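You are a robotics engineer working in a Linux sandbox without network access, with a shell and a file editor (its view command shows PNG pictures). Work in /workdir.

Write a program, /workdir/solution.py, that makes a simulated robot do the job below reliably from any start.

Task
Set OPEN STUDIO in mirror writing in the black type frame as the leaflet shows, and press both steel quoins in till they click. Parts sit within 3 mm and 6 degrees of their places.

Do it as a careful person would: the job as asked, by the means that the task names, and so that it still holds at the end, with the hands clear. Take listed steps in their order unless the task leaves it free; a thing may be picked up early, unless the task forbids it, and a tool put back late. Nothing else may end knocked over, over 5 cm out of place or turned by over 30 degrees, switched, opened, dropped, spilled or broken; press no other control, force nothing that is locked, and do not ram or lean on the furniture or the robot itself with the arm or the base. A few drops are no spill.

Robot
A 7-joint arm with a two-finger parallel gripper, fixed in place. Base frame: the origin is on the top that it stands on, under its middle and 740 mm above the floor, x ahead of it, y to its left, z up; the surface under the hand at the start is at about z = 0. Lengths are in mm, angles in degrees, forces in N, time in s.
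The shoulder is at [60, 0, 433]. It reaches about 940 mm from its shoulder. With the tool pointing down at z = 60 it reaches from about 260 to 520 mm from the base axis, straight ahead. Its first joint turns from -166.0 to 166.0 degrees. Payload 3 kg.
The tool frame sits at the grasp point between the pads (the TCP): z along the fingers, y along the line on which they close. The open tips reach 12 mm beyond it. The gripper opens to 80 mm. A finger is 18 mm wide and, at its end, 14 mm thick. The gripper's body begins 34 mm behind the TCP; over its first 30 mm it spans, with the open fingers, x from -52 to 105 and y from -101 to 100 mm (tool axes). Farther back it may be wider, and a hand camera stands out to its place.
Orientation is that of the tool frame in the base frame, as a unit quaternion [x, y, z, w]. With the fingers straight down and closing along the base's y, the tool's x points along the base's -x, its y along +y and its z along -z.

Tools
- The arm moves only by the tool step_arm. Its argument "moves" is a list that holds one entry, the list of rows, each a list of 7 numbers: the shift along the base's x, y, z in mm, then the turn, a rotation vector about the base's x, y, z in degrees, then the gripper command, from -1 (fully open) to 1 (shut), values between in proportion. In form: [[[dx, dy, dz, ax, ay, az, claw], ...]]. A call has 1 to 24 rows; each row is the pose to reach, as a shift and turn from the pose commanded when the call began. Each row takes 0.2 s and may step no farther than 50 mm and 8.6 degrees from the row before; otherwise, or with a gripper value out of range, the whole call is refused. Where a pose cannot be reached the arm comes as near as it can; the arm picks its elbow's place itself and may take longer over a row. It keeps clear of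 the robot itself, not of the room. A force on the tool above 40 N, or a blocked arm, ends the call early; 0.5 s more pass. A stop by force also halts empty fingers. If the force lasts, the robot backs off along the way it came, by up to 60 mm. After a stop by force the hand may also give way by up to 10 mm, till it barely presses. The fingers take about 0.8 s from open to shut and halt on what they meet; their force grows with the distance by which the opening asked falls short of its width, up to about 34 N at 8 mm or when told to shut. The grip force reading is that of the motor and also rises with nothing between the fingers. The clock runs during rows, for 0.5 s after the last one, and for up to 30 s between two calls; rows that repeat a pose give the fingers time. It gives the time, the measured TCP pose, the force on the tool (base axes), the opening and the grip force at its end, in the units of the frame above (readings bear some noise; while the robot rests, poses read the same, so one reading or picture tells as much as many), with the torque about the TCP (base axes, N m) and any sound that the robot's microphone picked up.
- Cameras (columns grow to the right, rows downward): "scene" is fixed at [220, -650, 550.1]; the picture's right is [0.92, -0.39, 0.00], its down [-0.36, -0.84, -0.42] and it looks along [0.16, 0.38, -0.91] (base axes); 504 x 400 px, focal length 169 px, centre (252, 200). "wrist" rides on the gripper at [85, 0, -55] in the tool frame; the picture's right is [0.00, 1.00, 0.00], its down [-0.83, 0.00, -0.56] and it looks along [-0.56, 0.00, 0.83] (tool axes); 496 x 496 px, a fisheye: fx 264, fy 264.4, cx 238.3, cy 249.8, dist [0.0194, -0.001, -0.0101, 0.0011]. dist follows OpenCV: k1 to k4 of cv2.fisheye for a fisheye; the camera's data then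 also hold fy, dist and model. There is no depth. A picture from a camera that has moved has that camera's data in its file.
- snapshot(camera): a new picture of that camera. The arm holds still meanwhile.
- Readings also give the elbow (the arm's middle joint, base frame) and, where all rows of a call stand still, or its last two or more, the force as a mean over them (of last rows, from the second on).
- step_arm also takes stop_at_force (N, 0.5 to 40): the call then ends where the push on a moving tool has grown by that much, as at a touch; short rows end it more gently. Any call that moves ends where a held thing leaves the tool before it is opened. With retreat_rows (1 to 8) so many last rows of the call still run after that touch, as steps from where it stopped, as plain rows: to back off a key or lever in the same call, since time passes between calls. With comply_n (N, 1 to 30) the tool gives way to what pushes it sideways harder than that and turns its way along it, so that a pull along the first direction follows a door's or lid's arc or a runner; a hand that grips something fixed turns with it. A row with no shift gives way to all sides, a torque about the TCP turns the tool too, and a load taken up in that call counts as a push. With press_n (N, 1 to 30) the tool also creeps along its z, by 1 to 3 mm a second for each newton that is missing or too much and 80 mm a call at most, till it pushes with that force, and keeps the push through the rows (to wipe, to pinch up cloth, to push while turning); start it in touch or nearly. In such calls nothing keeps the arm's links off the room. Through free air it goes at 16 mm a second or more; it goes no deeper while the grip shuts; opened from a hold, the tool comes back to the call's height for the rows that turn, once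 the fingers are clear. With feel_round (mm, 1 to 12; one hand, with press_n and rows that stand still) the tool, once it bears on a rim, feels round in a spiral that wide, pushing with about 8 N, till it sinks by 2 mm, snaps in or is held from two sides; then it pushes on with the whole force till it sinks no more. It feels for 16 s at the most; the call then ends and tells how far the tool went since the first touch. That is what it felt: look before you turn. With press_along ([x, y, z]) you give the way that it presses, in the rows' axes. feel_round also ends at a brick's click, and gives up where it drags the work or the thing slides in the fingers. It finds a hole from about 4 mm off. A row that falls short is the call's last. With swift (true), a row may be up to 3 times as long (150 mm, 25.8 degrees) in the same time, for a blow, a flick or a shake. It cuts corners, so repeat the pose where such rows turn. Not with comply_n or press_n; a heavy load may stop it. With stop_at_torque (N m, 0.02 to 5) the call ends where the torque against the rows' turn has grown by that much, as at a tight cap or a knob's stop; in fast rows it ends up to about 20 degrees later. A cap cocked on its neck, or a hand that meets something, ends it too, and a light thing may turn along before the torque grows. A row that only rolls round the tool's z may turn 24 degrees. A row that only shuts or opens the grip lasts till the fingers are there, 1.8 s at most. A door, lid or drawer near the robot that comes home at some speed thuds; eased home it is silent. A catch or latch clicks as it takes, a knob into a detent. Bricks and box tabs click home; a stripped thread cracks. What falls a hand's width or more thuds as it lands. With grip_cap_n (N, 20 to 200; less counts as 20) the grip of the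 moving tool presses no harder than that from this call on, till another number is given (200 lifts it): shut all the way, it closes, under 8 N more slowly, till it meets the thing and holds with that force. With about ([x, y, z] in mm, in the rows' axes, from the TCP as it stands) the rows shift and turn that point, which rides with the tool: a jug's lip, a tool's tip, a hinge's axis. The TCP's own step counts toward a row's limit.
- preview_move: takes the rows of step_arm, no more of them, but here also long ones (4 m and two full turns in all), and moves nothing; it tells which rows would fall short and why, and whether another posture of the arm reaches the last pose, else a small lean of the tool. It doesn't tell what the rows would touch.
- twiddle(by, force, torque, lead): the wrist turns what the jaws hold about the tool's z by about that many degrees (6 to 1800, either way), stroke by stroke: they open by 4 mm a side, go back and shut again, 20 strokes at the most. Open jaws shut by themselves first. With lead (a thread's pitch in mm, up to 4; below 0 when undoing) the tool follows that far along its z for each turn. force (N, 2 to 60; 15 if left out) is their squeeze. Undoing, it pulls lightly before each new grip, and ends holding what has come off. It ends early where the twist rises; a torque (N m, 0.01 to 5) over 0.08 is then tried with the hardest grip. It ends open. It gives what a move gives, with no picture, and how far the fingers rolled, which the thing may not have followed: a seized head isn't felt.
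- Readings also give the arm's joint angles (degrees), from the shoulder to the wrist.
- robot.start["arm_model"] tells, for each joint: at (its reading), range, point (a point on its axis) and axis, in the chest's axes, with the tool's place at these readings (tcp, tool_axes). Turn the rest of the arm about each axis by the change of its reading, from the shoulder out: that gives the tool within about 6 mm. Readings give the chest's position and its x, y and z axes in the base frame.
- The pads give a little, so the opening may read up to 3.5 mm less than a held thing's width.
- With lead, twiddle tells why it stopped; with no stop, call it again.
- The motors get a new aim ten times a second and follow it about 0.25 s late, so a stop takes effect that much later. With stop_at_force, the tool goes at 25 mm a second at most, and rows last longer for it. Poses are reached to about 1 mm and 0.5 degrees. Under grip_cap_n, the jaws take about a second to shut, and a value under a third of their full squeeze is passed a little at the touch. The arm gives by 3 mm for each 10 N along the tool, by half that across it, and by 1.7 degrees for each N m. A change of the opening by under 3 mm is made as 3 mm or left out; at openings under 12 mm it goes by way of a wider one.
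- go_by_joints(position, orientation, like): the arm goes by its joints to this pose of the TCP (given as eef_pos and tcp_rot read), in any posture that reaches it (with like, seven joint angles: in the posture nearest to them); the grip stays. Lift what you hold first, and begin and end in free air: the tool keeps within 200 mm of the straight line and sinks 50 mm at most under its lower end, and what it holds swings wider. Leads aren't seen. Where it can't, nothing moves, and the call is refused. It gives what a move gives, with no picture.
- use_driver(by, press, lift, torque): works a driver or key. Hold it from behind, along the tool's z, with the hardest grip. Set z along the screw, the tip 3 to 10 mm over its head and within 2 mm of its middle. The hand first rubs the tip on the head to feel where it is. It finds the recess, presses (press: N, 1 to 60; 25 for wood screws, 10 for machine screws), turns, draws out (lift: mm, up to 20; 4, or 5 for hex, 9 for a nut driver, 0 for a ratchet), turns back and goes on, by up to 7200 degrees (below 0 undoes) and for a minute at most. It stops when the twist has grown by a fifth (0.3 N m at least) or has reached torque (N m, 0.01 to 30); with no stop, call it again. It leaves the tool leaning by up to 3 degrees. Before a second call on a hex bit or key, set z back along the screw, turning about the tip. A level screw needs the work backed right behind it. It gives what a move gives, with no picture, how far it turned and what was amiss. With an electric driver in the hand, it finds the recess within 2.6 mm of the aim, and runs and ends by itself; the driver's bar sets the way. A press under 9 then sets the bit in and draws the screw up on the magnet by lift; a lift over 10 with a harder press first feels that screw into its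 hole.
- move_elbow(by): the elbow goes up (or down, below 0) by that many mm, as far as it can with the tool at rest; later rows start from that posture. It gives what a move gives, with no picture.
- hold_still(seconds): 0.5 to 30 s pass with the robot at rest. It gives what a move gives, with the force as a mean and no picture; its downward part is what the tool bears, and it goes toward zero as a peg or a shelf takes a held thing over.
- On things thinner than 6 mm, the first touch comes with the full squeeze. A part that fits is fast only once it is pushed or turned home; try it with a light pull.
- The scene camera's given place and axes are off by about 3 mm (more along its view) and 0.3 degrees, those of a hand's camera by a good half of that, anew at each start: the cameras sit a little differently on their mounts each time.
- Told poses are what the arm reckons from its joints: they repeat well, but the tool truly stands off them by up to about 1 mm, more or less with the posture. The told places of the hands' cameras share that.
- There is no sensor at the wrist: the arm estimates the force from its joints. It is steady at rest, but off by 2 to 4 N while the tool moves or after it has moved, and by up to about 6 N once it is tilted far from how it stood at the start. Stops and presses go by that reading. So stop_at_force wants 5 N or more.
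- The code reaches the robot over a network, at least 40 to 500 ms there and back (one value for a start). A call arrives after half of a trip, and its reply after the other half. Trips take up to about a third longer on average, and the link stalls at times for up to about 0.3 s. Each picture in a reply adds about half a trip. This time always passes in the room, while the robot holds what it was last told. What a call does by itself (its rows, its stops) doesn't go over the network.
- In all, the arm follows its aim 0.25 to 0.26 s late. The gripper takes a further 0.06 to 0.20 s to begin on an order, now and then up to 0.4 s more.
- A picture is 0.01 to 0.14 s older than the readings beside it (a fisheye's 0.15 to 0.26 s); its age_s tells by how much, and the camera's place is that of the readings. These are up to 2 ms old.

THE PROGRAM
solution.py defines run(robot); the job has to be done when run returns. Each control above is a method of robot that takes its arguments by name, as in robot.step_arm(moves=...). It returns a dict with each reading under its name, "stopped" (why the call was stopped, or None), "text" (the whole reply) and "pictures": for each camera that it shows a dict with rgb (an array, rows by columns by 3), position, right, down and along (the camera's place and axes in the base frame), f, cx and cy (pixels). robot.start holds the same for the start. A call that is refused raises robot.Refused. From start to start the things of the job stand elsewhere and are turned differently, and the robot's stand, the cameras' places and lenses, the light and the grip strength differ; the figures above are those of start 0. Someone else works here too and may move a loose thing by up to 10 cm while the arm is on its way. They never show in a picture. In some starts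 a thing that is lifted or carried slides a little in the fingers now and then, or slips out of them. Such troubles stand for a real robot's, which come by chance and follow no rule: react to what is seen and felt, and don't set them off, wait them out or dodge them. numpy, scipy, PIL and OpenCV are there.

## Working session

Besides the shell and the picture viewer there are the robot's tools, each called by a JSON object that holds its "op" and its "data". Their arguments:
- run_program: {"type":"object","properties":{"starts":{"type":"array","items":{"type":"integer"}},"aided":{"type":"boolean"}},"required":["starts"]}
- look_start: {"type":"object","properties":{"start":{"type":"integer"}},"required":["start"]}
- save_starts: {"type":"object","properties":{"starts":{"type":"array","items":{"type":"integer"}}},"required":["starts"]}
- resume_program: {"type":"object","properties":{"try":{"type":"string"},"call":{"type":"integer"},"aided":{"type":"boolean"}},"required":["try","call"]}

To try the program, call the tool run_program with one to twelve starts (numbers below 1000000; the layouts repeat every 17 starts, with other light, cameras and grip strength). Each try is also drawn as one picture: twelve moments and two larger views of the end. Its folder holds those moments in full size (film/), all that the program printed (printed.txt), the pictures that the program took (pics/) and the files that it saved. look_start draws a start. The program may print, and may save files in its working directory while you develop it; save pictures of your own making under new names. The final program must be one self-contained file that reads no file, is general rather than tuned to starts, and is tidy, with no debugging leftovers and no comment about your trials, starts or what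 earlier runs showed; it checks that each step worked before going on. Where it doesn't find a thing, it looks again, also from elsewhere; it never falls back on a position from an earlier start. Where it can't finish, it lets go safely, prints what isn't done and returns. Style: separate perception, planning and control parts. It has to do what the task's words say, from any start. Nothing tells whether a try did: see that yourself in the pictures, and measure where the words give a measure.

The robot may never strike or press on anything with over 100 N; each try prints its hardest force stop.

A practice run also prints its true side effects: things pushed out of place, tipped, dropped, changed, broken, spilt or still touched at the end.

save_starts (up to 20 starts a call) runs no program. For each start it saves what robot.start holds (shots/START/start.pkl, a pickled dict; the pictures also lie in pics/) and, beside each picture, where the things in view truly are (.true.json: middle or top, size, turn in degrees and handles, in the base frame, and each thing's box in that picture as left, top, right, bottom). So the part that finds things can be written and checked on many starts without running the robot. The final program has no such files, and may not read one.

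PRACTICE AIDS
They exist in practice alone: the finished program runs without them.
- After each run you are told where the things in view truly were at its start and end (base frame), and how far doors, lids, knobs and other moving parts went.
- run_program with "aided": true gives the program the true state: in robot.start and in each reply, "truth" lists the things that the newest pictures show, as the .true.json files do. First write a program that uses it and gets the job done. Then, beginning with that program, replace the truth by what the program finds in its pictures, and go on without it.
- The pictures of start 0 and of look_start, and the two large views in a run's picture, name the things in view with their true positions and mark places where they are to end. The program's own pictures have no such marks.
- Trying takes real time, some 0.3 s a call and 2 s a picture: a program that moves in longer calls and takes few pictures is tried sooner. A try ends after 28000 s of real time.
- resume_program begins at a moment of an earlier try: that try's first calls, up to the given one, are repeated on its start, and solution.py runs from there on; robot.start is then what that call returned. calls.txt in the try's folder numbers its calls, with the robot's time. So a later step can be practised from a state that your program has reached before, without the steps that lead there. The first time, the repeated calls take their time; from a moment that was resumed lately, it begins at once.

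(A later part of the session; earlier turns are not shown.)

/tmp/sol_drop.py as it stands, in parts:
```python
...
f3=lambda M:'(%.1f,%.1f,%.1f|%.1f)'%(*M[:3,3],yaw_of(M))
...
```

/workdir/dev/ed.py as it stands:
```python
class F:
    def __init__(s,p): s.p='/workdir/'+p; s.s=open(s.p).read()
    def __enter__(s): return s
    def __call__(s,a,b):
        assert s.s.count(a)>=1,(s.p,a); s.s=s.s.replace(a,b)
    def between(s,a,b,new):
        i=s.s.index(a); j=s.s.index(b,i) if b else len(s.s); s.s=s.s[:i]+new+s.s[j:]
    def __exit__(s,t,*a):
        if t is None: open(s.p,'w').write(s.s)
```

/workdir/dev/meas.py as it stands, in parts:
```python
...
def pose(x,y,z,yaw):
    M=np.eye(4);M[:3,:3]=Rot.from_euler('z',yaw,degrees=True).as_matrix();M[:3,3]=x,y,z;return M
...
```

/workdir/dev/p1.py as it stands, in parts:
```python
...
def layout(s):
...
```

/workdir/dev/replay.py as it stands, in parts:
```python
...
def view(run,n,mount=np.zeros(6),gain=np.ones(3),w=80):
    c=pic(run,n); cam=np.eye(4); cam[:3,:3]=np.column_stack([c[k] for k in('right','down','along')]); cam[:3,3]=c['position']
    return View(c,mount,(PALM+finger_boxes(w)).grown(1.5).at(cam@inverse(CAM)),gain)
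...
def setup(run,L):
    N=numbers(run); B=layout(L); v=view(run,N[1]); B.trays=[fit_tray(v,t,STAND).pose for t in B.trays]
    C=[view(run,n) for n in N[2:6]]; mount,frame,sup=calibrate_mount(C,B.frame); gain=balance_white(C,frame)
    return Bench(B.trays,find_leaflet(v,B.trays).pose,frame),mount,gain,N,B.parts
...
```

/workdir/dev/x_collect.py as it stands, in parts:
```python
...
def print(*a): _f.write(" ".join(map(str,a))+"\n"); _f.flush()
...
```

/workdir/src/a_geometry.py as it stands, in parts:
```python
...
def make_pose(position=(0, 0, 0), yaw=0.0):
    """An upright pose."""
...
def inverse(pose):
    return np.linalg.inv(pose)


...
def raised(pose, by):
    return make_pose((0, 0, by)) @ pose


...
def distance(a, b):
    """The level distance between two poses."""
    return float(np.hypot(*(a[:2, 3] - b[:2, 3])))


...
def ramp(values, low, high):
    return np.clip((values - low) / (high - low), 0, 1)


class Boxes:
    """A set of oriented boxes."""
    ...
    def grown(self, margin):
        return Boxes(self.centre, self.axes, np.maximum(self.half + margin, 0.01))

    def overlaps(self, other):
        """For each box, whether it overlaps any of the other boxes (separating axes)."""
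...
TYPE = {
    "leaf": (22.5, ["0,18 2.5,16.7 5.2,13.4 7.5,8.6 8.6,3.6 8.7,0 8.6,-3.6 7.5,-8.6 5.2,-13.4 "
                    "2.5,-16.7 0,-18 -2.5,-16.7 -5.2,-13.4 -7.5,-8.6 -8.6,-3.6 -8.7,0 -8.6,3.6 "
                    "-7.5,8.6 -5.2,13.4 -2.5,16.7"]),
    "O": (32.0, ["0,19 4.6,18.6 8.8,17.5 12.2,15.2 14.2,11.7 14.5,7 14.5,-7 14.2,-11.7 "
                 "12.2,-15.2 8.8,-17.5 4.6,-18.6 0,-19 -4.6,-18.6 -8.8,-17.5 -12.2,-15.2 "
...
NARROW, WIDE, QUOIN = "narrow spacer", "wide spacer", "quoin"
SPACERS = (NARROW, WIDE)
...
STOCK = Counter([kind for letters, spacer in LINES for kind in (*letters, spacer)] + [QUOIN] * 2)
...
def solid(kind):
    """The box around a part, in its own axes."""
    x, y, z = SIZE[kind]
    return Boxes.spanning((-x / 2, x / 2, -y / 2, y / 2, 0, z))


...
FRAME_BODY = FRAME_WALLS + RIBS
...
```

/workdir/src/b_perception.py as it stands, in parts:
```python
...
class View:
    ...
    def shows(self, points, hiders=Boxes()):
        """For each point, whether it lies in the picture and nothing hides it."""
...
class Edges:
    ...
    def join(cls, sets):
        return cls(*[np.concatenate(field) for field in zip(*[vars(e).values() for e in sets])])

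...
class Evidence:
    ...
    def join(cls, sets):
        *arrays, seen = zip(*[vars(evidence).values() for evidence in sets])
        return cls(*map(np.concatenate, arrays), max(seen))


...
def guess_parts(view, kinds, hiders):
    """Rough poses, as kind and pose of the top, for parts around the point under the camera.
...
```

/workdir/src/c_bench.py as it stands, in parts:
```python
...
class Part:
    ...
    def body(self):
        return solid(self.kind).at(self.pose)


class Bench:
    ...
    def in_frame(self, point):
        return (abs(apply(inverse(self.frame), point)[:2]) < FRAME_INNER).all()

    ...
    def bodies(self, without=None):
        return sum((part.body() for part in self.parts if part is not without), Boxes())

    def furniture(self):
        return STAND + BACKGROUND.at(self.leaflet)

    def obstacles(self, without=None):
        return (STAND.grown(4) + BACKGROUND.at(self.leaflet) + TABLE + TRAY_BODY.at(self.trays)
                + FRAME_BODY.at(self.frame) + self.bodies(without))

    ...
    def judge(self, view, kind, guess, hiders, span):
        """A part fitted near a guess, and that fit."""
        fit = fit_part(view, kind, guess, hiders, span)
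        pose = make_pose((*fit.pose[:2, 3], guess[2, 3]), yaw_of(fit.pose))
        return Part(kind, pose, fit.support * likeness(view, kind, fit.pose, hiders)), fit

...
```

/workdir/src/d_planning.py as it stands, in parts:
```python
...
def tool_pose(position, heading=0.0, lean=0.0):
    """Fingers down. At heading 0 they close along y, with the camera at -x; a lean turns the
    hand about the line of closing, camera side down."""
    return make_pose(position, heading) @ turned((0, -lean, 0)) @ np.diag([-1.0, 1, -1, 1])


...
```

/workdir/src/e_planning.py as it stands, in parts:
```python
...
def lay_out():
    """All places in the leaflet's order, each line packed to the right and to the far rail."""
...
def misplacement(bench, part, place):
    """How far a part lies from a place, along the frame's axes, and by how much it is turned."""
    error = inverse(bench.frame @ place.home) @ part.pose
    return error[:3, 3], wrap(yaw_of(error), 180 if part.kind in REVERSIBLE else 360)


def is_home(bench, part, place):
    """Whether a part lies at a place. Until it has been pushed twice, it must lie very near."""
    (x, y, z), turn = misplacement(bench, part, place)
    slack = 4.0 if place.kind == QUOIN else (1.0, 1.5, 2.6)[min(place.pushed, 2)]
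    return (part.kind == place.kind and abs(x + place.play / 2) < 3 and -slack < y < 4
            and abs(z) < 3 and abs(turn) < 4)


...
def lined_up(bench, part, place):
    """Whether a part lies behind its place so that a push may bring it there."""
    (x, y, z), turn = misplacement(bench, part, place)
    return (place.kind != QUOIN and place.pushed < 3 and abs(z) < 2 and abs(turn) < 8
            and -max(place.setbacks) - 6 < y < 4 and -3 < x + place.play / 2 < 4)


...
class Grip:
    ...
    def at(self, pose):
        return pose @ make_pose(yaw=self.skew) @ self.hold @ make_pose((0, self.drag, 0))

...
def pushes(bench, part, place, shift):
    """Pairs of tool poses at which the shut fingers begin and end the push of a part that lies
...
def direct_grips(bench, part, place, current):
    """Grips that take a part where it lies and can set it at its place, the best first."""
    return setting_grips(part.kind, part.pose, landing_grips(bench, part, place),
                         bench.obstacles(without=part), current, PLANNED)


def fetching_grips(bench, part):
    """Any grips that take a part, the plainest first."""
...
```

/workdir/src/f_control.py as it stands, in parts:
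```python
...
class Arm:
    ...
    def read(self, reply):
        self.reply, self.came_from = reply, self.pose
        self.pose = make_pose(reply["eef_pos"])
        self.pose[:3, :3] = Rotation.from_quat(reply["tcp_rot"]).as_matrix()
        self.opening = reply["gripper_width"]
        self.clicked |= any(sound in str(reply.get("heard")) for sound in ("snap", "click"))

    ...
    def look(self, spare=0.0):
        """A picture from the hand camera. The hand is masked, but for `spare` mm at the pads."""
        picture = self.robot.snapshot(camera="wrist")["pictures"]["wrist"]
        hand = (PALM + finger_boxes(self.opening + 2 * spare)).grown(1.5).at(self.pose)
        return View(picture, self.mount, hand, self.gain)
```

View /workdir/v/m382.png

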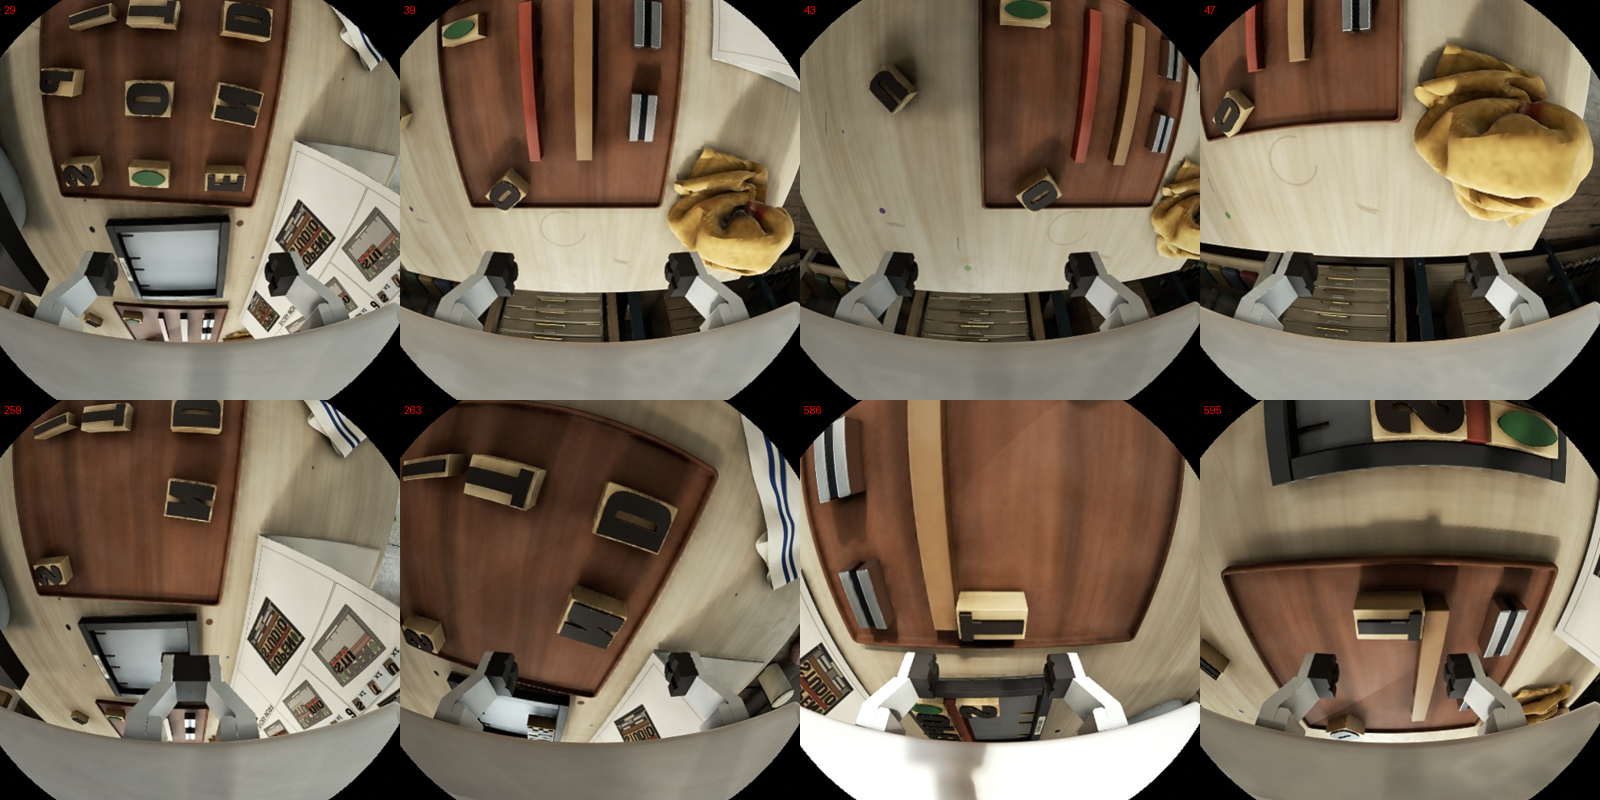

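```bash
cd /workdir && cat > /tmp/r382b.py <<'EOF'
exec(open('/workdir/dev/replay.py').read())
run='056_start382'; B,mount,gain,N,true=setup(run,8)
for kind in (WIDE,'leaf'):
  w=[p for p in true if p.kind==kind and p.pose[1,3]<-300][0]
  for n in (39,43,110,114,392,424,581,586,595):
    v=view(run,n,mount,gain); H=B.furniture()
    p,f=B.judge(v,kind,w.pose,H,(24,7,0) if kind==WIDE else (4,4,0))
    G=[t for k,t in guess_parts(v,STOCK,H) if k==kind]
    print(kind,n,'q %.2f sup %.2f agree %.2f seen %.2f'%(p.quality,f.support,f.agreeing,f.seen),f3(inverse(w.pose)@p.pose),'guess',[f3(inverse(w.pose)@t) for t in G if distance(t,w.pose)<50])
EOF
OMP_NUM_THREADS=1 python3 /tmp/r382b.py | cut -c1-220; sed -n '/^class Fit/,/^def frame_shape/p' src/b_perception.py | cut -c1-120 | head -150; sed -n 180,235p src/a_geometry.py; sed -n '/^def viewpoints/,/^def /p' src/d_planning.py
```

```text
wide spacer 39 q 1.00 sup 1.00 agree 1.00 seen 0.80 (-0.5,0.6,0.0|-0.3) guess ['(-2.7,0.1,19.7|-179.3)', '(12.3,0.1,19.7|-179.3)', '(-17.7,0.1,19.7|-179.3)']
wide spacer 43 q 0.98 sup 0.98 agree 0.99 seen 0.76 (-0.6,0.4,0.0|-0.2) guess ['(-1.7,-3.3,19.7|-179.3)', '(13.3,-3.3,19.7|-179.3)', '(-16.7,-3.3,19.7|-179.3)', '(28.3,-3.3,19.7|-179.3)', '(8.8,-16.8,19.7|178.2)', '(-6.2
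wide spacer 110 q 0.62 sup 0.62 agree 0.62 seen 0.51 (-0.6,-0.4,0.0|-0.5) guess ['(-36.0,18.3,19.7|-166.7)']
wide spacer 114 q 0.82 sup 0.82 agree 0.86 seen 1.00 (0.2,-0.6,0.0|-0.2) guess ['(-2.1,-3.6,19.7|-179.3)', '(-17.1,-3.6,19.7|-179.3)', '(12.9,-3.6,19.7|-179.3)', '(-32.1,-3.6,19.7|178.2)', '(-9.6,-18.6,19.7|178.2)', '(5.
wide spacer 392 q 0.85 sup 0.85 agree 0.89 seen 0.60 (0.2,-0.3,0.0|-0.3) guess ['(3.4,-4.1,19.7|-179.3)', '(-11.6,-4.1,19.7|-179.3)', '(-47.6,-4.1,19.7|-179.3)', '(-25.1,-19.1,19.7|178.2)', '(-40.1,-19.1,19.7|-179.3)']
wide spacer 424 q 0.63 sup 0.63 agree 0.64 seen 0.96 (-0.3,0.2,0.0|-0.3) guess ['(0.2,-2.5,19.7|-179.3)', '(-14.8,-2.5,19.7|-179.3)', '(15.2,-2.5,19.7|-179.3)', '(30.2,-2.5,19.7|-179.3)']
wide spacer 581 q 0.80 sup 0.80 agree 0.84 seen 1.00 (0.3,0.5,0.0|-0.3) guess ['(-4.8,-2.8,19.7|178.2)', '(-22.8,-2.8,19.7|178.2)', '(10.2,-4.3,19.7|178.2)', '(31.2,-4.3,19.7|-179.3)']
wide spacer 586 q 0.86 sup 0.86 agree 0.79 seen 0.69 (0.4,0.3,0.0|-0.4) guess ['(-48.4,1.2,19.7|178.2)', '(4.1,-0.3,19.7|-179.3)', '(-28.9,-0.3,19.7|178.2)', '(-12.4,-0.3,19.7|178.2)']
wide spacer 595 q 0.78 sup 0.78 agree 0.82 seen 1.00 (0.3,0.1,0.0|-0.3) guess []
leaf 39 q 0.95 sup 1.00 agree 1.00 seen 0.53 (-0.8,1.2,0.0|0.4) guess ['(-0.7,1.1,19.7|180.0)']
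leaf 43 q 0.95 sup 1.00 agree 1.00 seen 0.71 (-0.4,0.8,0.0|0.1) guess ['(0.3,2.2,19.7|180.0)']
leaf 110 q 0.00 sup 0.00 agree 0.00 seen 0.00 (0.0,0.0,0.0|0.0) guess []
leaf 114 q 0.93 sup 1.00 agree 1.00 seen 1.00 (-0.9,-0.1,0.0|0.1) guess ['(-0.1,0.4,19.7|180.0)']
leaf 392 q 0.90 sup 0.94 agree 0.93 seen 1.00 (-0.8,0.2,0.0|-0.4) guess ['(-0.6,-0.1,19.7|180.0)']
leaf 424 q 0.00 sup 0.33 agree 0.33 seen 0.22 (8.3,-3.0,0.0|-3.5) guess ['(-3.8,34.5,19.7|-112.5)']
leaf 581 q 0.00 sup 0.00 agree 0.01 seen 1.00 (2.0,-4.7,0.0|-0.3) guess []
leaf 586 q 0.00 sup 0.07 agree 0.10 seen 1.00 (-5.3,-2.3,0.0|-0.2) guess []
leaf 595 q 0.00 sup 0.09 agree 0.11 seen 1.00 (-2.6,-1.7,0.0|-0.2) guess []
class Fit:
    pose: np.ndarray
    support: float = 0.0   # how well the picture bears out the edges in view, both ways, 0 to 1
    agreeing: float = 0.0  # the share of the edges in view that it bears out
    seen: float = 0.0      # the share of the edges that is in view


def fit_pose(views, shape, guess, sigma=RESTING, hiders=Boxes(), reaches=(6, 4, 2.5, 1.5, 1.5)):
    """Move a shape from a first guess until its edges lie on those of some pictures."""
    pose = guess
    for reach in reaches:
        found = [gather_evidence(view, shape, pose, hiders, reach) for view in views]
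        if not any(found):
            return Fit(guess)
        found = Evidence.join(list(filter(None, found)))
        back = inverse(pose) @ guess
        pull = np.r_[back[:3, 3], rotvec_of(back)]
        step = robust_step(found.by_pose, found.offset, found.weight, pull, sigma, 0.5 * reach)
        pose = pose @ turned(step[3:], step[:3])
    agrees = (abs(found.offset - found.by_pose @ step) < 0.9) * np.minimum(1, 3 * found.weight)
    telling = unit(found.by_pose[:, :2]) ** 2
    along_x, along_y = agrees @ telling / np.maximum(telling.sum(0), 1)
    return Fit(pose, float(np.sqrt(along_x * along_y)), agrees.mean(), found.seen)


def best_shift(view, shape, guess, hiders, span):
    """The guess, shifted by up to `span` (along its x, y, z) to where the edges are strongest."""
    edges, seen = edges_in_view(view, shape, guess, hiders)
    if not seen:
        return guess
    shifts = np.array(list(product(*[np.arange(-s, s + 0.1) for s in span])))
    pixels = view.project(edges.points + (shifts @ guess[:3, :3].T)[:, None])
    normal = 1.2 * edge_axes(view, edges)[2]
    inside, outside = view.colours(pixels - normal), view.colours(pixels + normal)
    score = np.tanh(edge_contrast(inside, outside, edges.polarity) / 35).mean(1)
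    return guess @ make_pose(shifts[np.argmax(score)])


def fit_part(view, kind, guess, hiders=Boxes(), span=(4, 4, 0)):
    """The pose of a resting part near a guess."""
    shape, best = part_shape(kind), Fit(guess)
    for turn in (0, -2.5, 2.5) if kind in SPACERS else (0,):
        if best.support < 0.7:
            start = best_shift(view, shape, guess @ make_pose(yaw=turn), hiders, span)
            fit = fit_pose([view], shape, start, RESTING, hiders, (4, 2.5, 1.5, 1.5))
            best = max(fit, best, key=lambda f: f.support)
    return best


def fit_held(view, kind, guess, closing):
    """The pose of a part that is held across its axis `closing`. It may have slid between the
    pads or turned about that axis."""
    shape, across = part_shape(kind), np.arange(3) == closing
    start = best_shift(view, shape, guess, Boxes(), np.where(across, 1, (2, 2, 0)))
    firm = fit_pose([view], shape, start, np.r_[0.6, 0.6, 0.2, 0.2, 0.2, 0.2], reaches=(3, 2, 1.5))
    sigma = np.r_[np.where(across, 0.4, 4), np.where(across, 8, 0.3)]
    tilts = (0,) if firm.agreeing > 0.8 else (0, -7, 7, -15, 15)
    starts = [best_shift(view, shape, guess @ turned(across * tilt), Boxes(), 9 * ~across)
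              for tilt in tilts]
    loose = [fit_pose([view], shape, start, sigma, reaches=(5, 3, 2, 1.5, 1.5)) for start in starts]
    slid = max(loose, key=lambda fit: fit.agreeing)
    return slid if slid.agreeing > firm.agreeing + 0.12 else firm


def calibrate_mount(views, frame):
    """The hand camera's error on its mount, from views of the frame from several sides.
    Gives that correction, the frame's pose and the least support among the views."""
    mount = np.zeros(6)
    sigma = np.array([10, 10, 0.05, 0.01, 0.01, 5, 3, 3, 3, 0.25, 0.25, 0.25])
    for reach in (8, 5, 3, 2, 1.5, 1.5):
        found = [gather_evidence(View(v.picture, mount, v.hand), frame_shape, frame, Boxes(), reach)
                 for v in views]
        if not all(found):
            return mount, frame, 0.0
        joint, pull = Evidence.join(found), np.r_[0, 0, -frame[2, 3], 0, 0, 0, -mount]
        step = robust_step(np.hstack([joint.by_pose, joint.by_camera]), joint.offset, joint.weight,
                           pull, sigma, 0.5 * reach)
        frame = frame @ make_pose(step[:3], step[5])
        mount = mount + step[6:]
    return mount, frame, min(np.mean((abs(f.offset) < 0.8) & (f.weight > 0.2)) for f in found)


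def balance_white(views, frame):
    """The gains that make the frame's bed grey."""
    bed = apply(frame, list(product(range(-60, 61, 10), range(-40, 51, 10), [BED])))
    samples = [view.colours(view.project(bed)[None])[0][view.shows(bed)] for view in views]
    colour = np.median(np.vstack(samples), 0)
    return colour.mean() / colour


# ======================================================================================
# Perception: finding things without a first guess
# ======================================================================================

def tones(rgb):
    """Logarithmic lightness, redness and yellowness."""
    red, green, blue = np.moveaxis(np.log(rgb + 4), -1, 0)
    return green, red - green, green - blue


def stencil(paint, half, step, yaw):
    """A square template: `paint` gives its values from points in the turned thing's axes."""
    line = np.arange(-round(half / step), round(half / step) + 1) * step
    x, y = np.meshgrid(line, line)
    return paint(np.dstack([x, y]) @ make_pose(yaw=yaw)[:2, :2]).astype(np.float32)


def band(points, half, inner, outer):
    """Even weights, adding up to 1, on a band between two offsets of a rectangle."""
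    beyond = (abs(points) - half).max(-1)
    inside = (beyond > inner) & (beyond <= outer)
    return inside / inside.sum()


def best_matches(image, points, paint, half, yaws, count, apart):
    """The poses, with their scores, at which a turned template answers most to an image."""
    step = points[0, 1, 0] - points[0, 0, 0]
    answers = np.array([cv2.filter2D(image.astype(np.float32), -1, stencil(paint, half, step, yaw),
                                     borderType=cv2.BORDER_CONSTANT) for yaw in yaws])
    score, matches = answers.max(0), []
    for _ in range(count):
        cell = np.unravel_index(np.argmax(score), score.shape)
        yaw = yaws[np.argmax(answers[:, cell[0], cell[1]])]
        matches.append((make_pose((*points[cell][:2], 0), yaw), float(score[cell])))
        score[np.linalg.norm(points - points[cell], axis=2) < apart] = -np.inf
    return matches


def find_trays(views):
    """The two red-brown trays, left and right as seen from the robot, or None."""
    maps, weights = [], []
    for view in views:
        rgb, seen, points = view.from_above((*SHOULDER[:2], TRAY_RIM), 1050, 6, STAND)
        _, red, yellow = tones(cv2.GaussianBlur(rgb, (0, 0), 1))
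        red -= np.median(red[seen])   # takes out the camera's colour cast
        maps.append(np.where(seen, ramp(red, 0.06, 0.19) * (yellow < 0.6), 0.3))
        weights.append(1e-9 + seen * (100 / np.linalg.norm(points - view.eye, axis=2)) ** 4)
    wood = np.average(maps, 0, weights)
    half = TRAY_HALF.mean()
    matches = best_matches(wood, points, lambda p: band(p, half, -half, 0) - band(p, half, 0, 28),
                           225, np.arange(0, 90, 5), 5, 200)
    pairs = []
    for (left, a), (right, b) in product(matches, matches):
        line = right[:2, 3] - left[:2, 3]
        yaw = np.degrees(np.arctan2(line[1], line[0]))
        turns = [wrap(yaw_of(tray) - yaw, 90) for tray in (left, right)]
        robot = apply(inverse(make_pose(left[:3, 3], yaw)), SHOULDER)
        if 440 < np.hypot(*line) < 660 and robot[1] < 0 and max(map(abs, turns)) < 20:
            pairs.append((min(a, b), [make_pose(tray[:3, 3], yaw + turn)
                                      for tray, turn in zip((left, right), turns)]))
FRAME_OUTER, FRAME_INNER = np.array([93.0, 81.7]), np.array([80.0, 68.75])   # half sizes
RAIL_WIDTH, RAIL_TOP, BED = 13.0, 17.0, 3.0
LABEL = (-30.3, 30.3, -80.1, -71.7)
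QUOIN_X, QUOIN_CORE = 38.8, 3.1
RIBS = Boxes.spanning(*[(x - 0.8, x + 0.8, -68.75, -50.5, 0, 9.5)
                        for x in (-63.2, -14.4, 14.4, 63.2)])
TRAY_HALF, TRAY_FLOOR, TRAY_RIM = np.array([125.0, 123.0]), 5.3, 12.0

# The leaflet stands on its lower edge, which is its x axis, and leans back along y.
LEAFLET_SLOPE, LEAFLET_HALF, LEAFLET_LENGTH = 60.0, 211.0, 308.0
LEAFLET_PRINTS = [[(-135.5, 93.2), (-57.5, 79.2), (-71.9, 16.6), (-151.1, 30.8)],
                  [(59.4, 85.5), (137.7, 85.5), (137.7, 17.0), (59.6, 17.0)]]

SHOULDER = np.array([60.0, 0.0, 433.0])
FINGER_TIP, FINGER_HALF, FINGER_THICKNESS, FULL_OPENING = 12.0, 9.0, 14.0, 80.0
CAMERA_OFFSET = np.array([85.0, 0.0, -55.0])
PALM = Boxes.spanning((-20, 20, -102, 102, -135, -34), (-44, 44, -44, 44, -250, -85),
                      (-52, 0, -20, 20, -105, -39))
CAMERA_BODY = Boxes.spanning((66, 108, -17, 17, -100, -46), (20, 70, -10, 10, -120, -72))
STAND = Boxes.spanning((-195, 148, -131, 214, 70, 100), (-90, 135, -95, 95, 100, 500),
                       (-200, -120, 130, 210, 100, 1200), (-125, 125, -125, 125, 0, 70))


def finger_boxes(opening):
    """Both fingers in the tool's axes."""
    spans = []
    for side in (-1, 1):
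        for half, inner, outer, back, front in ((FINGER_HALF, 0, FINGER_THICKNESS, -6, FINGER_TIP),
                                                (10, 5, 20, -14, -6), (10.5, 8, 27, -34, -14)):
            spans.append((-half, half, side * (opening / 2 + inner), side * (opening / 2 + outer),
                          back, front))
    return Boxes.spanning(*spans)


def solid(kind):
    """The box around a part, in its own axes."""
    x, y, z = SIZE[kind]
    return Boxes.spanning((-x / 2, x / 2, -y / 2, y / 2, 0, z))


def walls(outer, inner, floor, top):
    """The floor and the four walls of a flat case."""
    (a, b), (c, d) = outer, inner
    return Boxes.spanning((-a, a, -b, b, 0, floor), (-a, -c, -b, b, 0, top), (c, a, -b, b, 0, top),
                          (-a, a, -b, -d, 0, top), (-a, a, d, b, 0, top))


FRAME_WALLS = walls(FRAME_OUTER, FRAME_INNER, BED, RAIL_TOP)
FRAME_BODY = FRAME_WALLS + RIBS
TRAY_BODY = walls(TRAY_HALF, TRAY_HALF - 4, TRAY_FLOOR, TRAY_RIM)
LEAFLET_FACE = turned((LEAFLET_SLOPE, 0, 0))
TABLE = Boxes.spanning((-2000, 2000, -2000, 2000, -100, 0))
LEAFLET_SHEET = Boxes.spanning((-LEAFLET_HALF, LEAFLET_HALF, 0, LEAFLET_LENGTH, -20, 0))
# The leaflet, and the strips beside it where odds and ends may lie.
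BACKGROUND = LEAFLET_SHEET.at(LEAFLET_FACE) + Boxes.spanning(
    (-700, -LEAFLET_HALF - 60, 40, 300, 0, 80), (LEAFLET_HALF + 60, 700, 40, 300, 0, 80))
def viewpoints(point, height, current):
    """Tool poses from which the hand camera looks down on a point, the best first."""
    poses = [tool_pose((point[0] + x, point[1] + y, height), heading)
             for x, y, heading in product(*[(0, -60, 60, -130, 130)] * 2, range(0, 360, 30))]
    around = np.array([(point[0] + x, point[1] + y, 10) for x, y in product((-25, 25), repeat=2)])

    def cost(pose):
        middle = apply(pose, CAMERA_OFFSET - (0.3 * height, 0, 0))
        hidden = STAND.hide(apply(pose, CAMERA_OFFSET), around).sum()
        return 3 * np.hypot(*(middle - point)[:2]) + 250 * hidden + effort(current, pose) / 2

    return sorted((pose for pose in poses if in_reach(pose)), key=cost)
```

```bash
cd /workdir && cat > dev/cover.py <<'EOF'
# share of upright drops in the frame that can be dealt with: python3 dev/cover.py SEED N
exec(open('/workdir/dev/p1.py').read().split("if __name__")[0])
rng=np.random.default_rng(int(sys.argv[1])); res=Counter(); bad=[]
def case(rng):
    while True:
        L=rng.integers(17); B=layout(L); places=lay_out(); i=rng.choice([k for k,p in enumerate(places) if p.kind in TYPE]); place=places[i]
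        B.parts=[Part(p.kind,B.frame@p.home) for p in places[:i]]
        for _ in range(50):
            q=B.frame@place.home@make_pose((-4+rng.normal(0,9),-19+rng.normal(0,10),0),rng.normal(0,14)+(rng.random()<.15)*rng.uniform(0,360))
            part=Part(place.kind,q)
            if B.in_frame(q[:3,3]) and not solid(part.kind).at(raised(q,.3)).overlaps(B.obstacles()).any():
                B.parts.append(part); return L,B,places,i,part
if __name__=='__main__':
  for _ in range(int(sys.argv[2])):
    L,B,places,i,part=case(rng); place=places[i]; cur=tool_pose((*B.frame[:2,3],90)); e,t=misplacement(B,part,place)
    if is_home(B,part,place): r='home'
    elif lined_up(B,part,place) and pushes(B,part,place,e): r='push'
    elif any(direct_grips(B,part,place,cur)): r='direct'
    elif any(fetching_grips(B,part)): r='fetch'
    elif 'drags' in globals() and any(True for _ in drags(B,part)): r='drag'
    else: r='NONE'; bad.append('%s%d(%.0f,%.0f|%.0f)'%(place.kind,i,e[0],e[1],t))
    res[r]+=1
  print(dict(res)); print(' '.join(bad[:40]))
EOF
export OMP_NUM_THREADS=1; (timeout 550 python3 dev/cover.py 1 70 > /tmp/c1.txt &  timeout 550 python3 dev/cover.py 2 70 > /tmp/c2.txt; wait); cat /tmp/c1.txt /tmp/c2.txt; sed -n 1,28p src/e_planning.py; sed -n '/^def free_spots/,$p' src/e_planning.py; grep -n "BODY_HEIGHT.*=" src/a_geometry.py; sed -n '/^def clear/,/^def routes/p' src/d_planning.py
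```

```text
{'fetch': 15, 'direct': 27, 'NONE': 23, 'push': 5}
T8(-2,-27|9) E3(-16,-13|-0) U9(-7,-12|2) E3(-9,-9|2) S7(-9,-10|-12) D10(-14,-4|4) U9(-7,-13|-10) D10(-10,-11|-17) I11(-13,-3|-14) O1(-11,-6|-11) S7(-9,-9|21) D10(-5,-15|-1) T8(-11,-5|10) N4(-6,-13|2) U9(-10,-11|-32) U9(-12,-14|16) N4(-4,-6|-1) E3(-13,-11|2) D10(-15,-5|-6) D10(-10,-6|7) N4(-14,-13|9) P2(-10,-3|-15) D10(-9,-14|6)
{'NONE': 12, 'direct': 33, 'fetch': 18, 'push': 7}
E3(-7,-11|4) leaf5(3,-46|-10) leaf0(-8,-12|-14) O1(-12,-7|-20) I11(-7,-14|-20) I11(-3,-4|1) T8(-17,-10|9) T8(-8,-6|20) P2(-12,-15|9) O1(-8,-10|17) N4(-13,-10|1) P2(-4,-13|15)


# ======================================================================================
# Planning: places, grips, landings and pushes
# ======================================================================================

HOVER, CARRY, NEAR = 45.0, 38.0, 29.0   # heights over the work: to look, to carry, to slow down
RELEASE = 6.0                           # how far the fingers open to let go
RAIL_OPENING = RAIL_WIDTH + 14          # the fingers' opening around a rail of the frame
NUDGE_OPENING = 36.0                    # their opening while one of them nudges a spacer
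LOWEST_CAMERA = 22.0                    # how far the hand can lean its camera toward the table


@dataclass(eq=False)
class Place:
    """Where a part belongs, in the frame's axes. It is let go one of `setbacks` behind that,
    where the fingers have room, and one of `drops` above the bed. The last block of a line has
    `play` between its neighbour and the rail. The other fields record the work done there."""
    kind: str
    home: np.ndarray
    setbacks: tuple
    drops: tuple = (0,)
    play: float = 0.0
    steps: int = 0
    pushed: int = 0
    bumps: int = 0
    locked: bool = False

def free_spots(bench, kind, obstacles, step, margin):
    """Poses on the trays, `step` apart, at which a part has a margin all round."""
    spots = range(-90, 91, step)
    poses = np.array([tray @ make_pose((x, y, TRAY_FLOOR), yaw)
                      for tray, x, y, yaw in product(bench.trays, spots, spots, range(0, 360, 30))])
    room = solid(kind).at(make_pose((0, 0, 1))).grown((margin, margin, 0))
    return poses[~room.at(poses).overlaps(obstacles)]


def resting_poses(bench, part, hold, width, place, current):
    """Free poses on the trays to put a held part down at, the nearest first. With a place, first
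    come those from which it can well be set there."""
    obstacles = bench.obstacles(without=part)
    landings = [option for option in landing_grips(bench, part, place)
                if not option[0].drag] if place else []
    demands = [(30, 10, ROOMY), (30, 10, 2 * PLANNED), (15, 5, 2 * PLANNED)] if landings else []
    for step, margin, spare in demands + [(30, 10, None), (15, 3, None)]:
        spots = free_spots(bench, part.kind, obstacles, step, margin)
        for pose in sorted(spots, key=lambda pose: effort(current, pose @ hold)):
            if clear(column(pose @ hold, CARRY), width + RELEASE, obstacles, PLANNED) and (
                    spare is None
                    or any(setting_grips(part.kind, pose, landings, obstacles, current, spare))):
                yield pose


def presses(bench, part, current):
    """Tool poses at which the shut fingers touch the middle of a quoin's top, the best first.
    Leaning, they do so with their lowest edge."""
    tops = [part.pose @ make_pose((0, 0, SIZE[QUOIN][2]), heading)
            @ fingertip_pose((np.sign(lean) * (FINGER_HALF - 1.5), 0, 0), 0, lean)
            for heading, lean in product(range(0, 360, 45), (0, -7, 7, -14, 14, -21, 21))]
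    tops.sort(key=lambda top: effort(current, top) + 25 * lean_of(top))
    obstacles = bench.obstacles(without=part)
    return (top for spare, top in product((PLANNED, TIGHT), tops)
            if clear(column(raised(top, -1), NEAR), 0, obstacles, spare))
134:BLOCK_DEPTH, BODY_HEIGHT, TYPE_HEIGHT = 42.0, 20.0, 23.0
def clear(poses, opening, obstacles, spare, load=Boxes()):
    """Whether the arm reaches all these poses with hand and load (in the tool's axes) touching
    nothing, with that much room to spare."""
    poses, body = np.reshape(poses, (-1, 4, 4)), hand_boxes(opening, spare) + load
    return in_reach(poses, spare).all() and fits(poses, body, obstacles)


def fits(poses, body, obstacles):
    return not body.at(poses).overlaps(obstacles).any()


def routes(start, end, opening, load, obstacles):
```

```bash
cd /workdir && python3 - <<'EOF'
exec(open('/workdir/dev/ed.py').read())
with F('src/c_bench.py') as f:
    f('''    how often each of some `spots` was seen from above; the fewer, the more it is worth a look."""
''','''    how often each of some `spots` was seen from above; the fewer, the more it is worth a look.
    `snags` are where the fingers keep meeting something that is not known."""
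''')
    f('''        self.parts, self.last_seen = [], {}
''','''        self.parts, self.last_seen, self.snags = [], {}, Boxes()
''')
    f('''                + FRAME_BODY.at(self.frame) + self.bodies(without))
''','''                + FRAME_BODY.at(self.frame) + self.bodies(without) + self.snags)
''')
    f('''    def move_frame(self, pose):
''','''    def wanted(self):
        """The kinds to look out for: those that are missing or were not seen clearly."""
        return list(STOCK - Counter(part.kind for part in self.parts
                                    if part.quality > 0.75 or part.seated))

    def move_frame(self, pose):
''')
    f('''        turn = inverse(self.last_seen.get(kind, self.trays[0])) @ pose
''','''        known = (part.pose for part in self.parts if part.kind == kind)
        turn = inverse(next(known, self.last_seen.get(kind, self.trays[0]))) @ pose
''')
    f('''        self.looks += ramp(np.hypot(*(self.spots - view.eye)[:, :2].T) / view.eye[2], 0.7, 0.2)
''','''        slant = np.hypot(*(self.spots - view.eye)[:, :2].T) / view.eye[2]
        self.looks += ramp(slant, 0.7, 0.2) * np.all(
            [view.shows(self.spots + (x, y, 0)) for x, y in product((-25, 25), repeat=2)], 0)
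''')
    f('''                if part.quality > 0.55 and fit.seen > 0.8:
''','''                if kind in SPACERS and self.on_rim(part):   # which looks much like a spacer
                    part.quality -= 0.25
                if part.quality > 0.55 and fit.seen > (0.65 if kind in SPACERS else 0.8):
''')
    f('''    def discover(self, view, kinds):
''','''    def on_rim(self, part):
        return part.body().grown((-2, 0, -1)).overlaps(TRAY_RIMS.at(self.trays)).any()

    def discover(self, view, kinds):
''')
EOF
sed -n '/^class Boxes/,/^# ====/p' src/a_geometry.py; sed -n '/^def effort/,/^def clear/p' src/d_planning.py; cat dev/lib.py | head -30 | cut -c1-160
```

```text
class Boxes:
    """A set of oriented boxes."""

    def __init__(self, centre=(), axes=(), half=()):
        self.centre = np.reshape(centre, (-1, 3)).astype(float)
        self.axes = np.reshape(axes, (-1, 3, 3)).astype(float)
        self.half = np.reshape(half, (-1, 3)).astype(float)

    @classmethod
    def spanning(cls, *spans):
        """Boxes from (x0, x1, y0, y1, z0, z1) spans."""
        spans = np.reshape(spans, (-1, 3, 2))
        return cls(spans.mean(2), [np.eye(3)] * len(spans), np.ptp(spans, axis=2) / 2)

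    def __add__(self, other):
        return Boxes(np.vstack([self.centre, other.centre]),
                     np.vstack([self.axes, other.axes]), np.vstack([self.half, other.half]))

    def at(self, poses):
        """These boxes moved to one pose, or a copy of them at each of several poses."""
        poses = np.reshape(poses, (-1, 1, 4, 4))
        centre = (poses[..., :3, :3] @ self.centre[..., None])[..., 0] + poses[..., :3, 3]
        return Boxes(centre, poses[..., :3, :3] @ self.axes, np.tile(self.half, (len(poses), 1)))

    def grown(self, margin):
        return Boxes(self.centre, self.axes, np.maximum(self.half + margin, 0.01))

    def overlaps(self, other):
        """For each box, whether it overlaps any of the other boxes (separating axes)."""
        spans = [np.einsum("nij,nj->ni", abs(b.axes), b.half) for b in (self, other)]
        offset = other.centre[None] - self.centre[:, None]
        i, j = np.nonzero((abs(offset) < spans[0][:, None] + spans[1][None]).all(2))
        a, b = self.axes[i].transpose(0, 2, 1), other.axes[j].transpose(0, 2, 1)
        tests = np.concatenate([a, b, np.cross(a[:, :, None], b[:, None]).reshape(-1, 9, 3)], 1)
        extent = (abs(tests @ self.axes[i]) @ self.half[i, :, None]
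                  + abs(tests @ other.axes[j]) @ other.half[j, :, None])
        apart = (abs(tests @ offset[i, j, :, None]) > extent + 1e-6).any((1, 2))
        hit = np.zeros(len(self.centre), bool)
        hit[i[~apart]] = True
        return hit

    def hide(self, eye, points):
        """For each point, whether a box lies between the eye and it."""
        hidden = np.zeros(len(points), bool)
        for centre, axes, half in zip(self.centre, self.axes, self.half):
            start, way = (eye - centre) @ axes, (points - eye) @ axes
            way[abs(way) < 1e-9] = 1e-9
            ends = (-half - start) / way, (half - start) / way
            enter, leave = np.minimum(*ends).max(1), np.maximum(*ends).min(1)
            hidden |= (enter < leave) & (enter < 1) & (leave > 0)
        return hidden


# ======================================================================================
def effort(start, end):
    """A cost for going from one pose to another."""
    return (np.linalg.norm(end[:3, 3] - start[:3, 3]) + abs(twist_of(end) - twist_of(start))
            + strain(end))


def glide(start, end, step, turn=7.5):
    """Evenly spaced poses on the straight way to `end`, turning within the last joint's range."""
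    swing = wrap(bearing_of(end) - bearing_of(start)) - (twist_of(end) - twist_of(start))
    tip = rotvec_of(inverse(make_pose(yaw=swing) @ start) @ end)
    shift = end[:3, 3] - start[:3, 3]
    count = int(max(np.linalg.norm(shift) / step, (abs(swing) + np.linalg.norm(tip)) / turn)) + 1
    shares = np.arange(1, count + 1)[:, None] / count
    poses = np.tile(np.eye(4), (count, 1, 1))
    poses[:, :3, 3] = start[:3, 3] + shares * shift
    poses[:, :3, :3] = (Rotation.from_rotvec(shares * (0, 0, swing), degrees=True).as_matrix()
                        @ start[:3, :3]
                        @ Rotation.from_rotvec(shares * tip, degrees=True).as_matrix())
    return poses


@cache
def hand_boxes(opening, spare):
    return (PALM + CAMERA_BODY).grown(2 + spare) + finger_boxes(opening).grown(0.4 + spare / 2)


def clear(poses, opening, obstacles, spare, load=Boxes()):
import glob,pickle,time,sys,json
exec(''.join(open(f).read() for f in sorted(glob.glob(__import__('os').environ.get('SRC','/workdir/src')+'/*.py'))))
np.set_printoptions(suppress=True,linewidth=200,precision=2)
from PIL import Image
def KIND(n):
    return {'leaf block':'leaf','narrow spacer bar':NARROW,'wide spacer bar':WIDE,'spring quoin':QUOIN}.get(n) or (n[7].upper() if n.endswith(' block') else Non
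def mkview(l,mount): return View(l['pic'],mount,(PALM+finger_boxes(l['w']+5*bool(l.get('held')))).grown(1.5).at(l['pose']),l.get('gain',np.ones(3)))
def tparts(truth): return [Part(KIND(t['name']),make_pose((*t['centre'][:2],{0:0,5:5.3,3:3}.get(int(t['foot_top_z'][0]),t['foot_top_z'][0])),t['yaw'])) for t in
def sheet(ims,cols,name):
    h=max(i.shape[0] for i in ims);w=max(i.shape[1] for i in ims)
    S=np.zeros((h*((len(ims)+cols-1)//cols),w*cols,3),np.uint8)
    for k,i in enumerate(ims):
        i=np.clip(i,0,255); i=i if i.ndim==3 else np.dstack([i]*3)
        S[k//cols*h:k//cols*h+i.shape[0],k%cols*w:k%cols*w+i.shape[1]]=i
    Image.fromarray(S).save('/workdir/v/'+name+'.png')
f3=lambda M:'(%.1f,%.1f,%.1f|%.1f)'%(*M[:3,3],yaw_of(M))
def overlay(v,shape,pose,hid=Boxes(),size=300,span=None,zoom=None):
    e=shape(apply(inverse(pose),v.eye)).at(pose); e=e.where(v.shows(e.points,hid)); px=v.project(e.points)
    n,off,c=find_edges(v,e,1.5)
    mid=(px.min(0)+px.max(0))/2; z=zoom or size/(np.ptp(px,axis=0).max()+30)
    M=np.array([[z,0,size/2-mid[0]*z],[0,z,size/2-mid[1]*z]])
    im=cv2.warpAffine(v.picture['rgb'],M,(size,size),flags=cv2.INTER_CUBIC).astype(float)
    im=np.clip(im*230/np.percentile(im,99),0,255).astype(np.uint8).copy()
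    for p,o,k in zip(px,off,c):
        cv2.circle(im,tuple(np.round((M@[*p,1])*8).astype(int)),8,(0,255,0) if abs(o)<.8 and k>10 else (255,0,0),-1,cv2.LINE_AA,3)
    return im
search_span=lambda k:(4,4,0)
```

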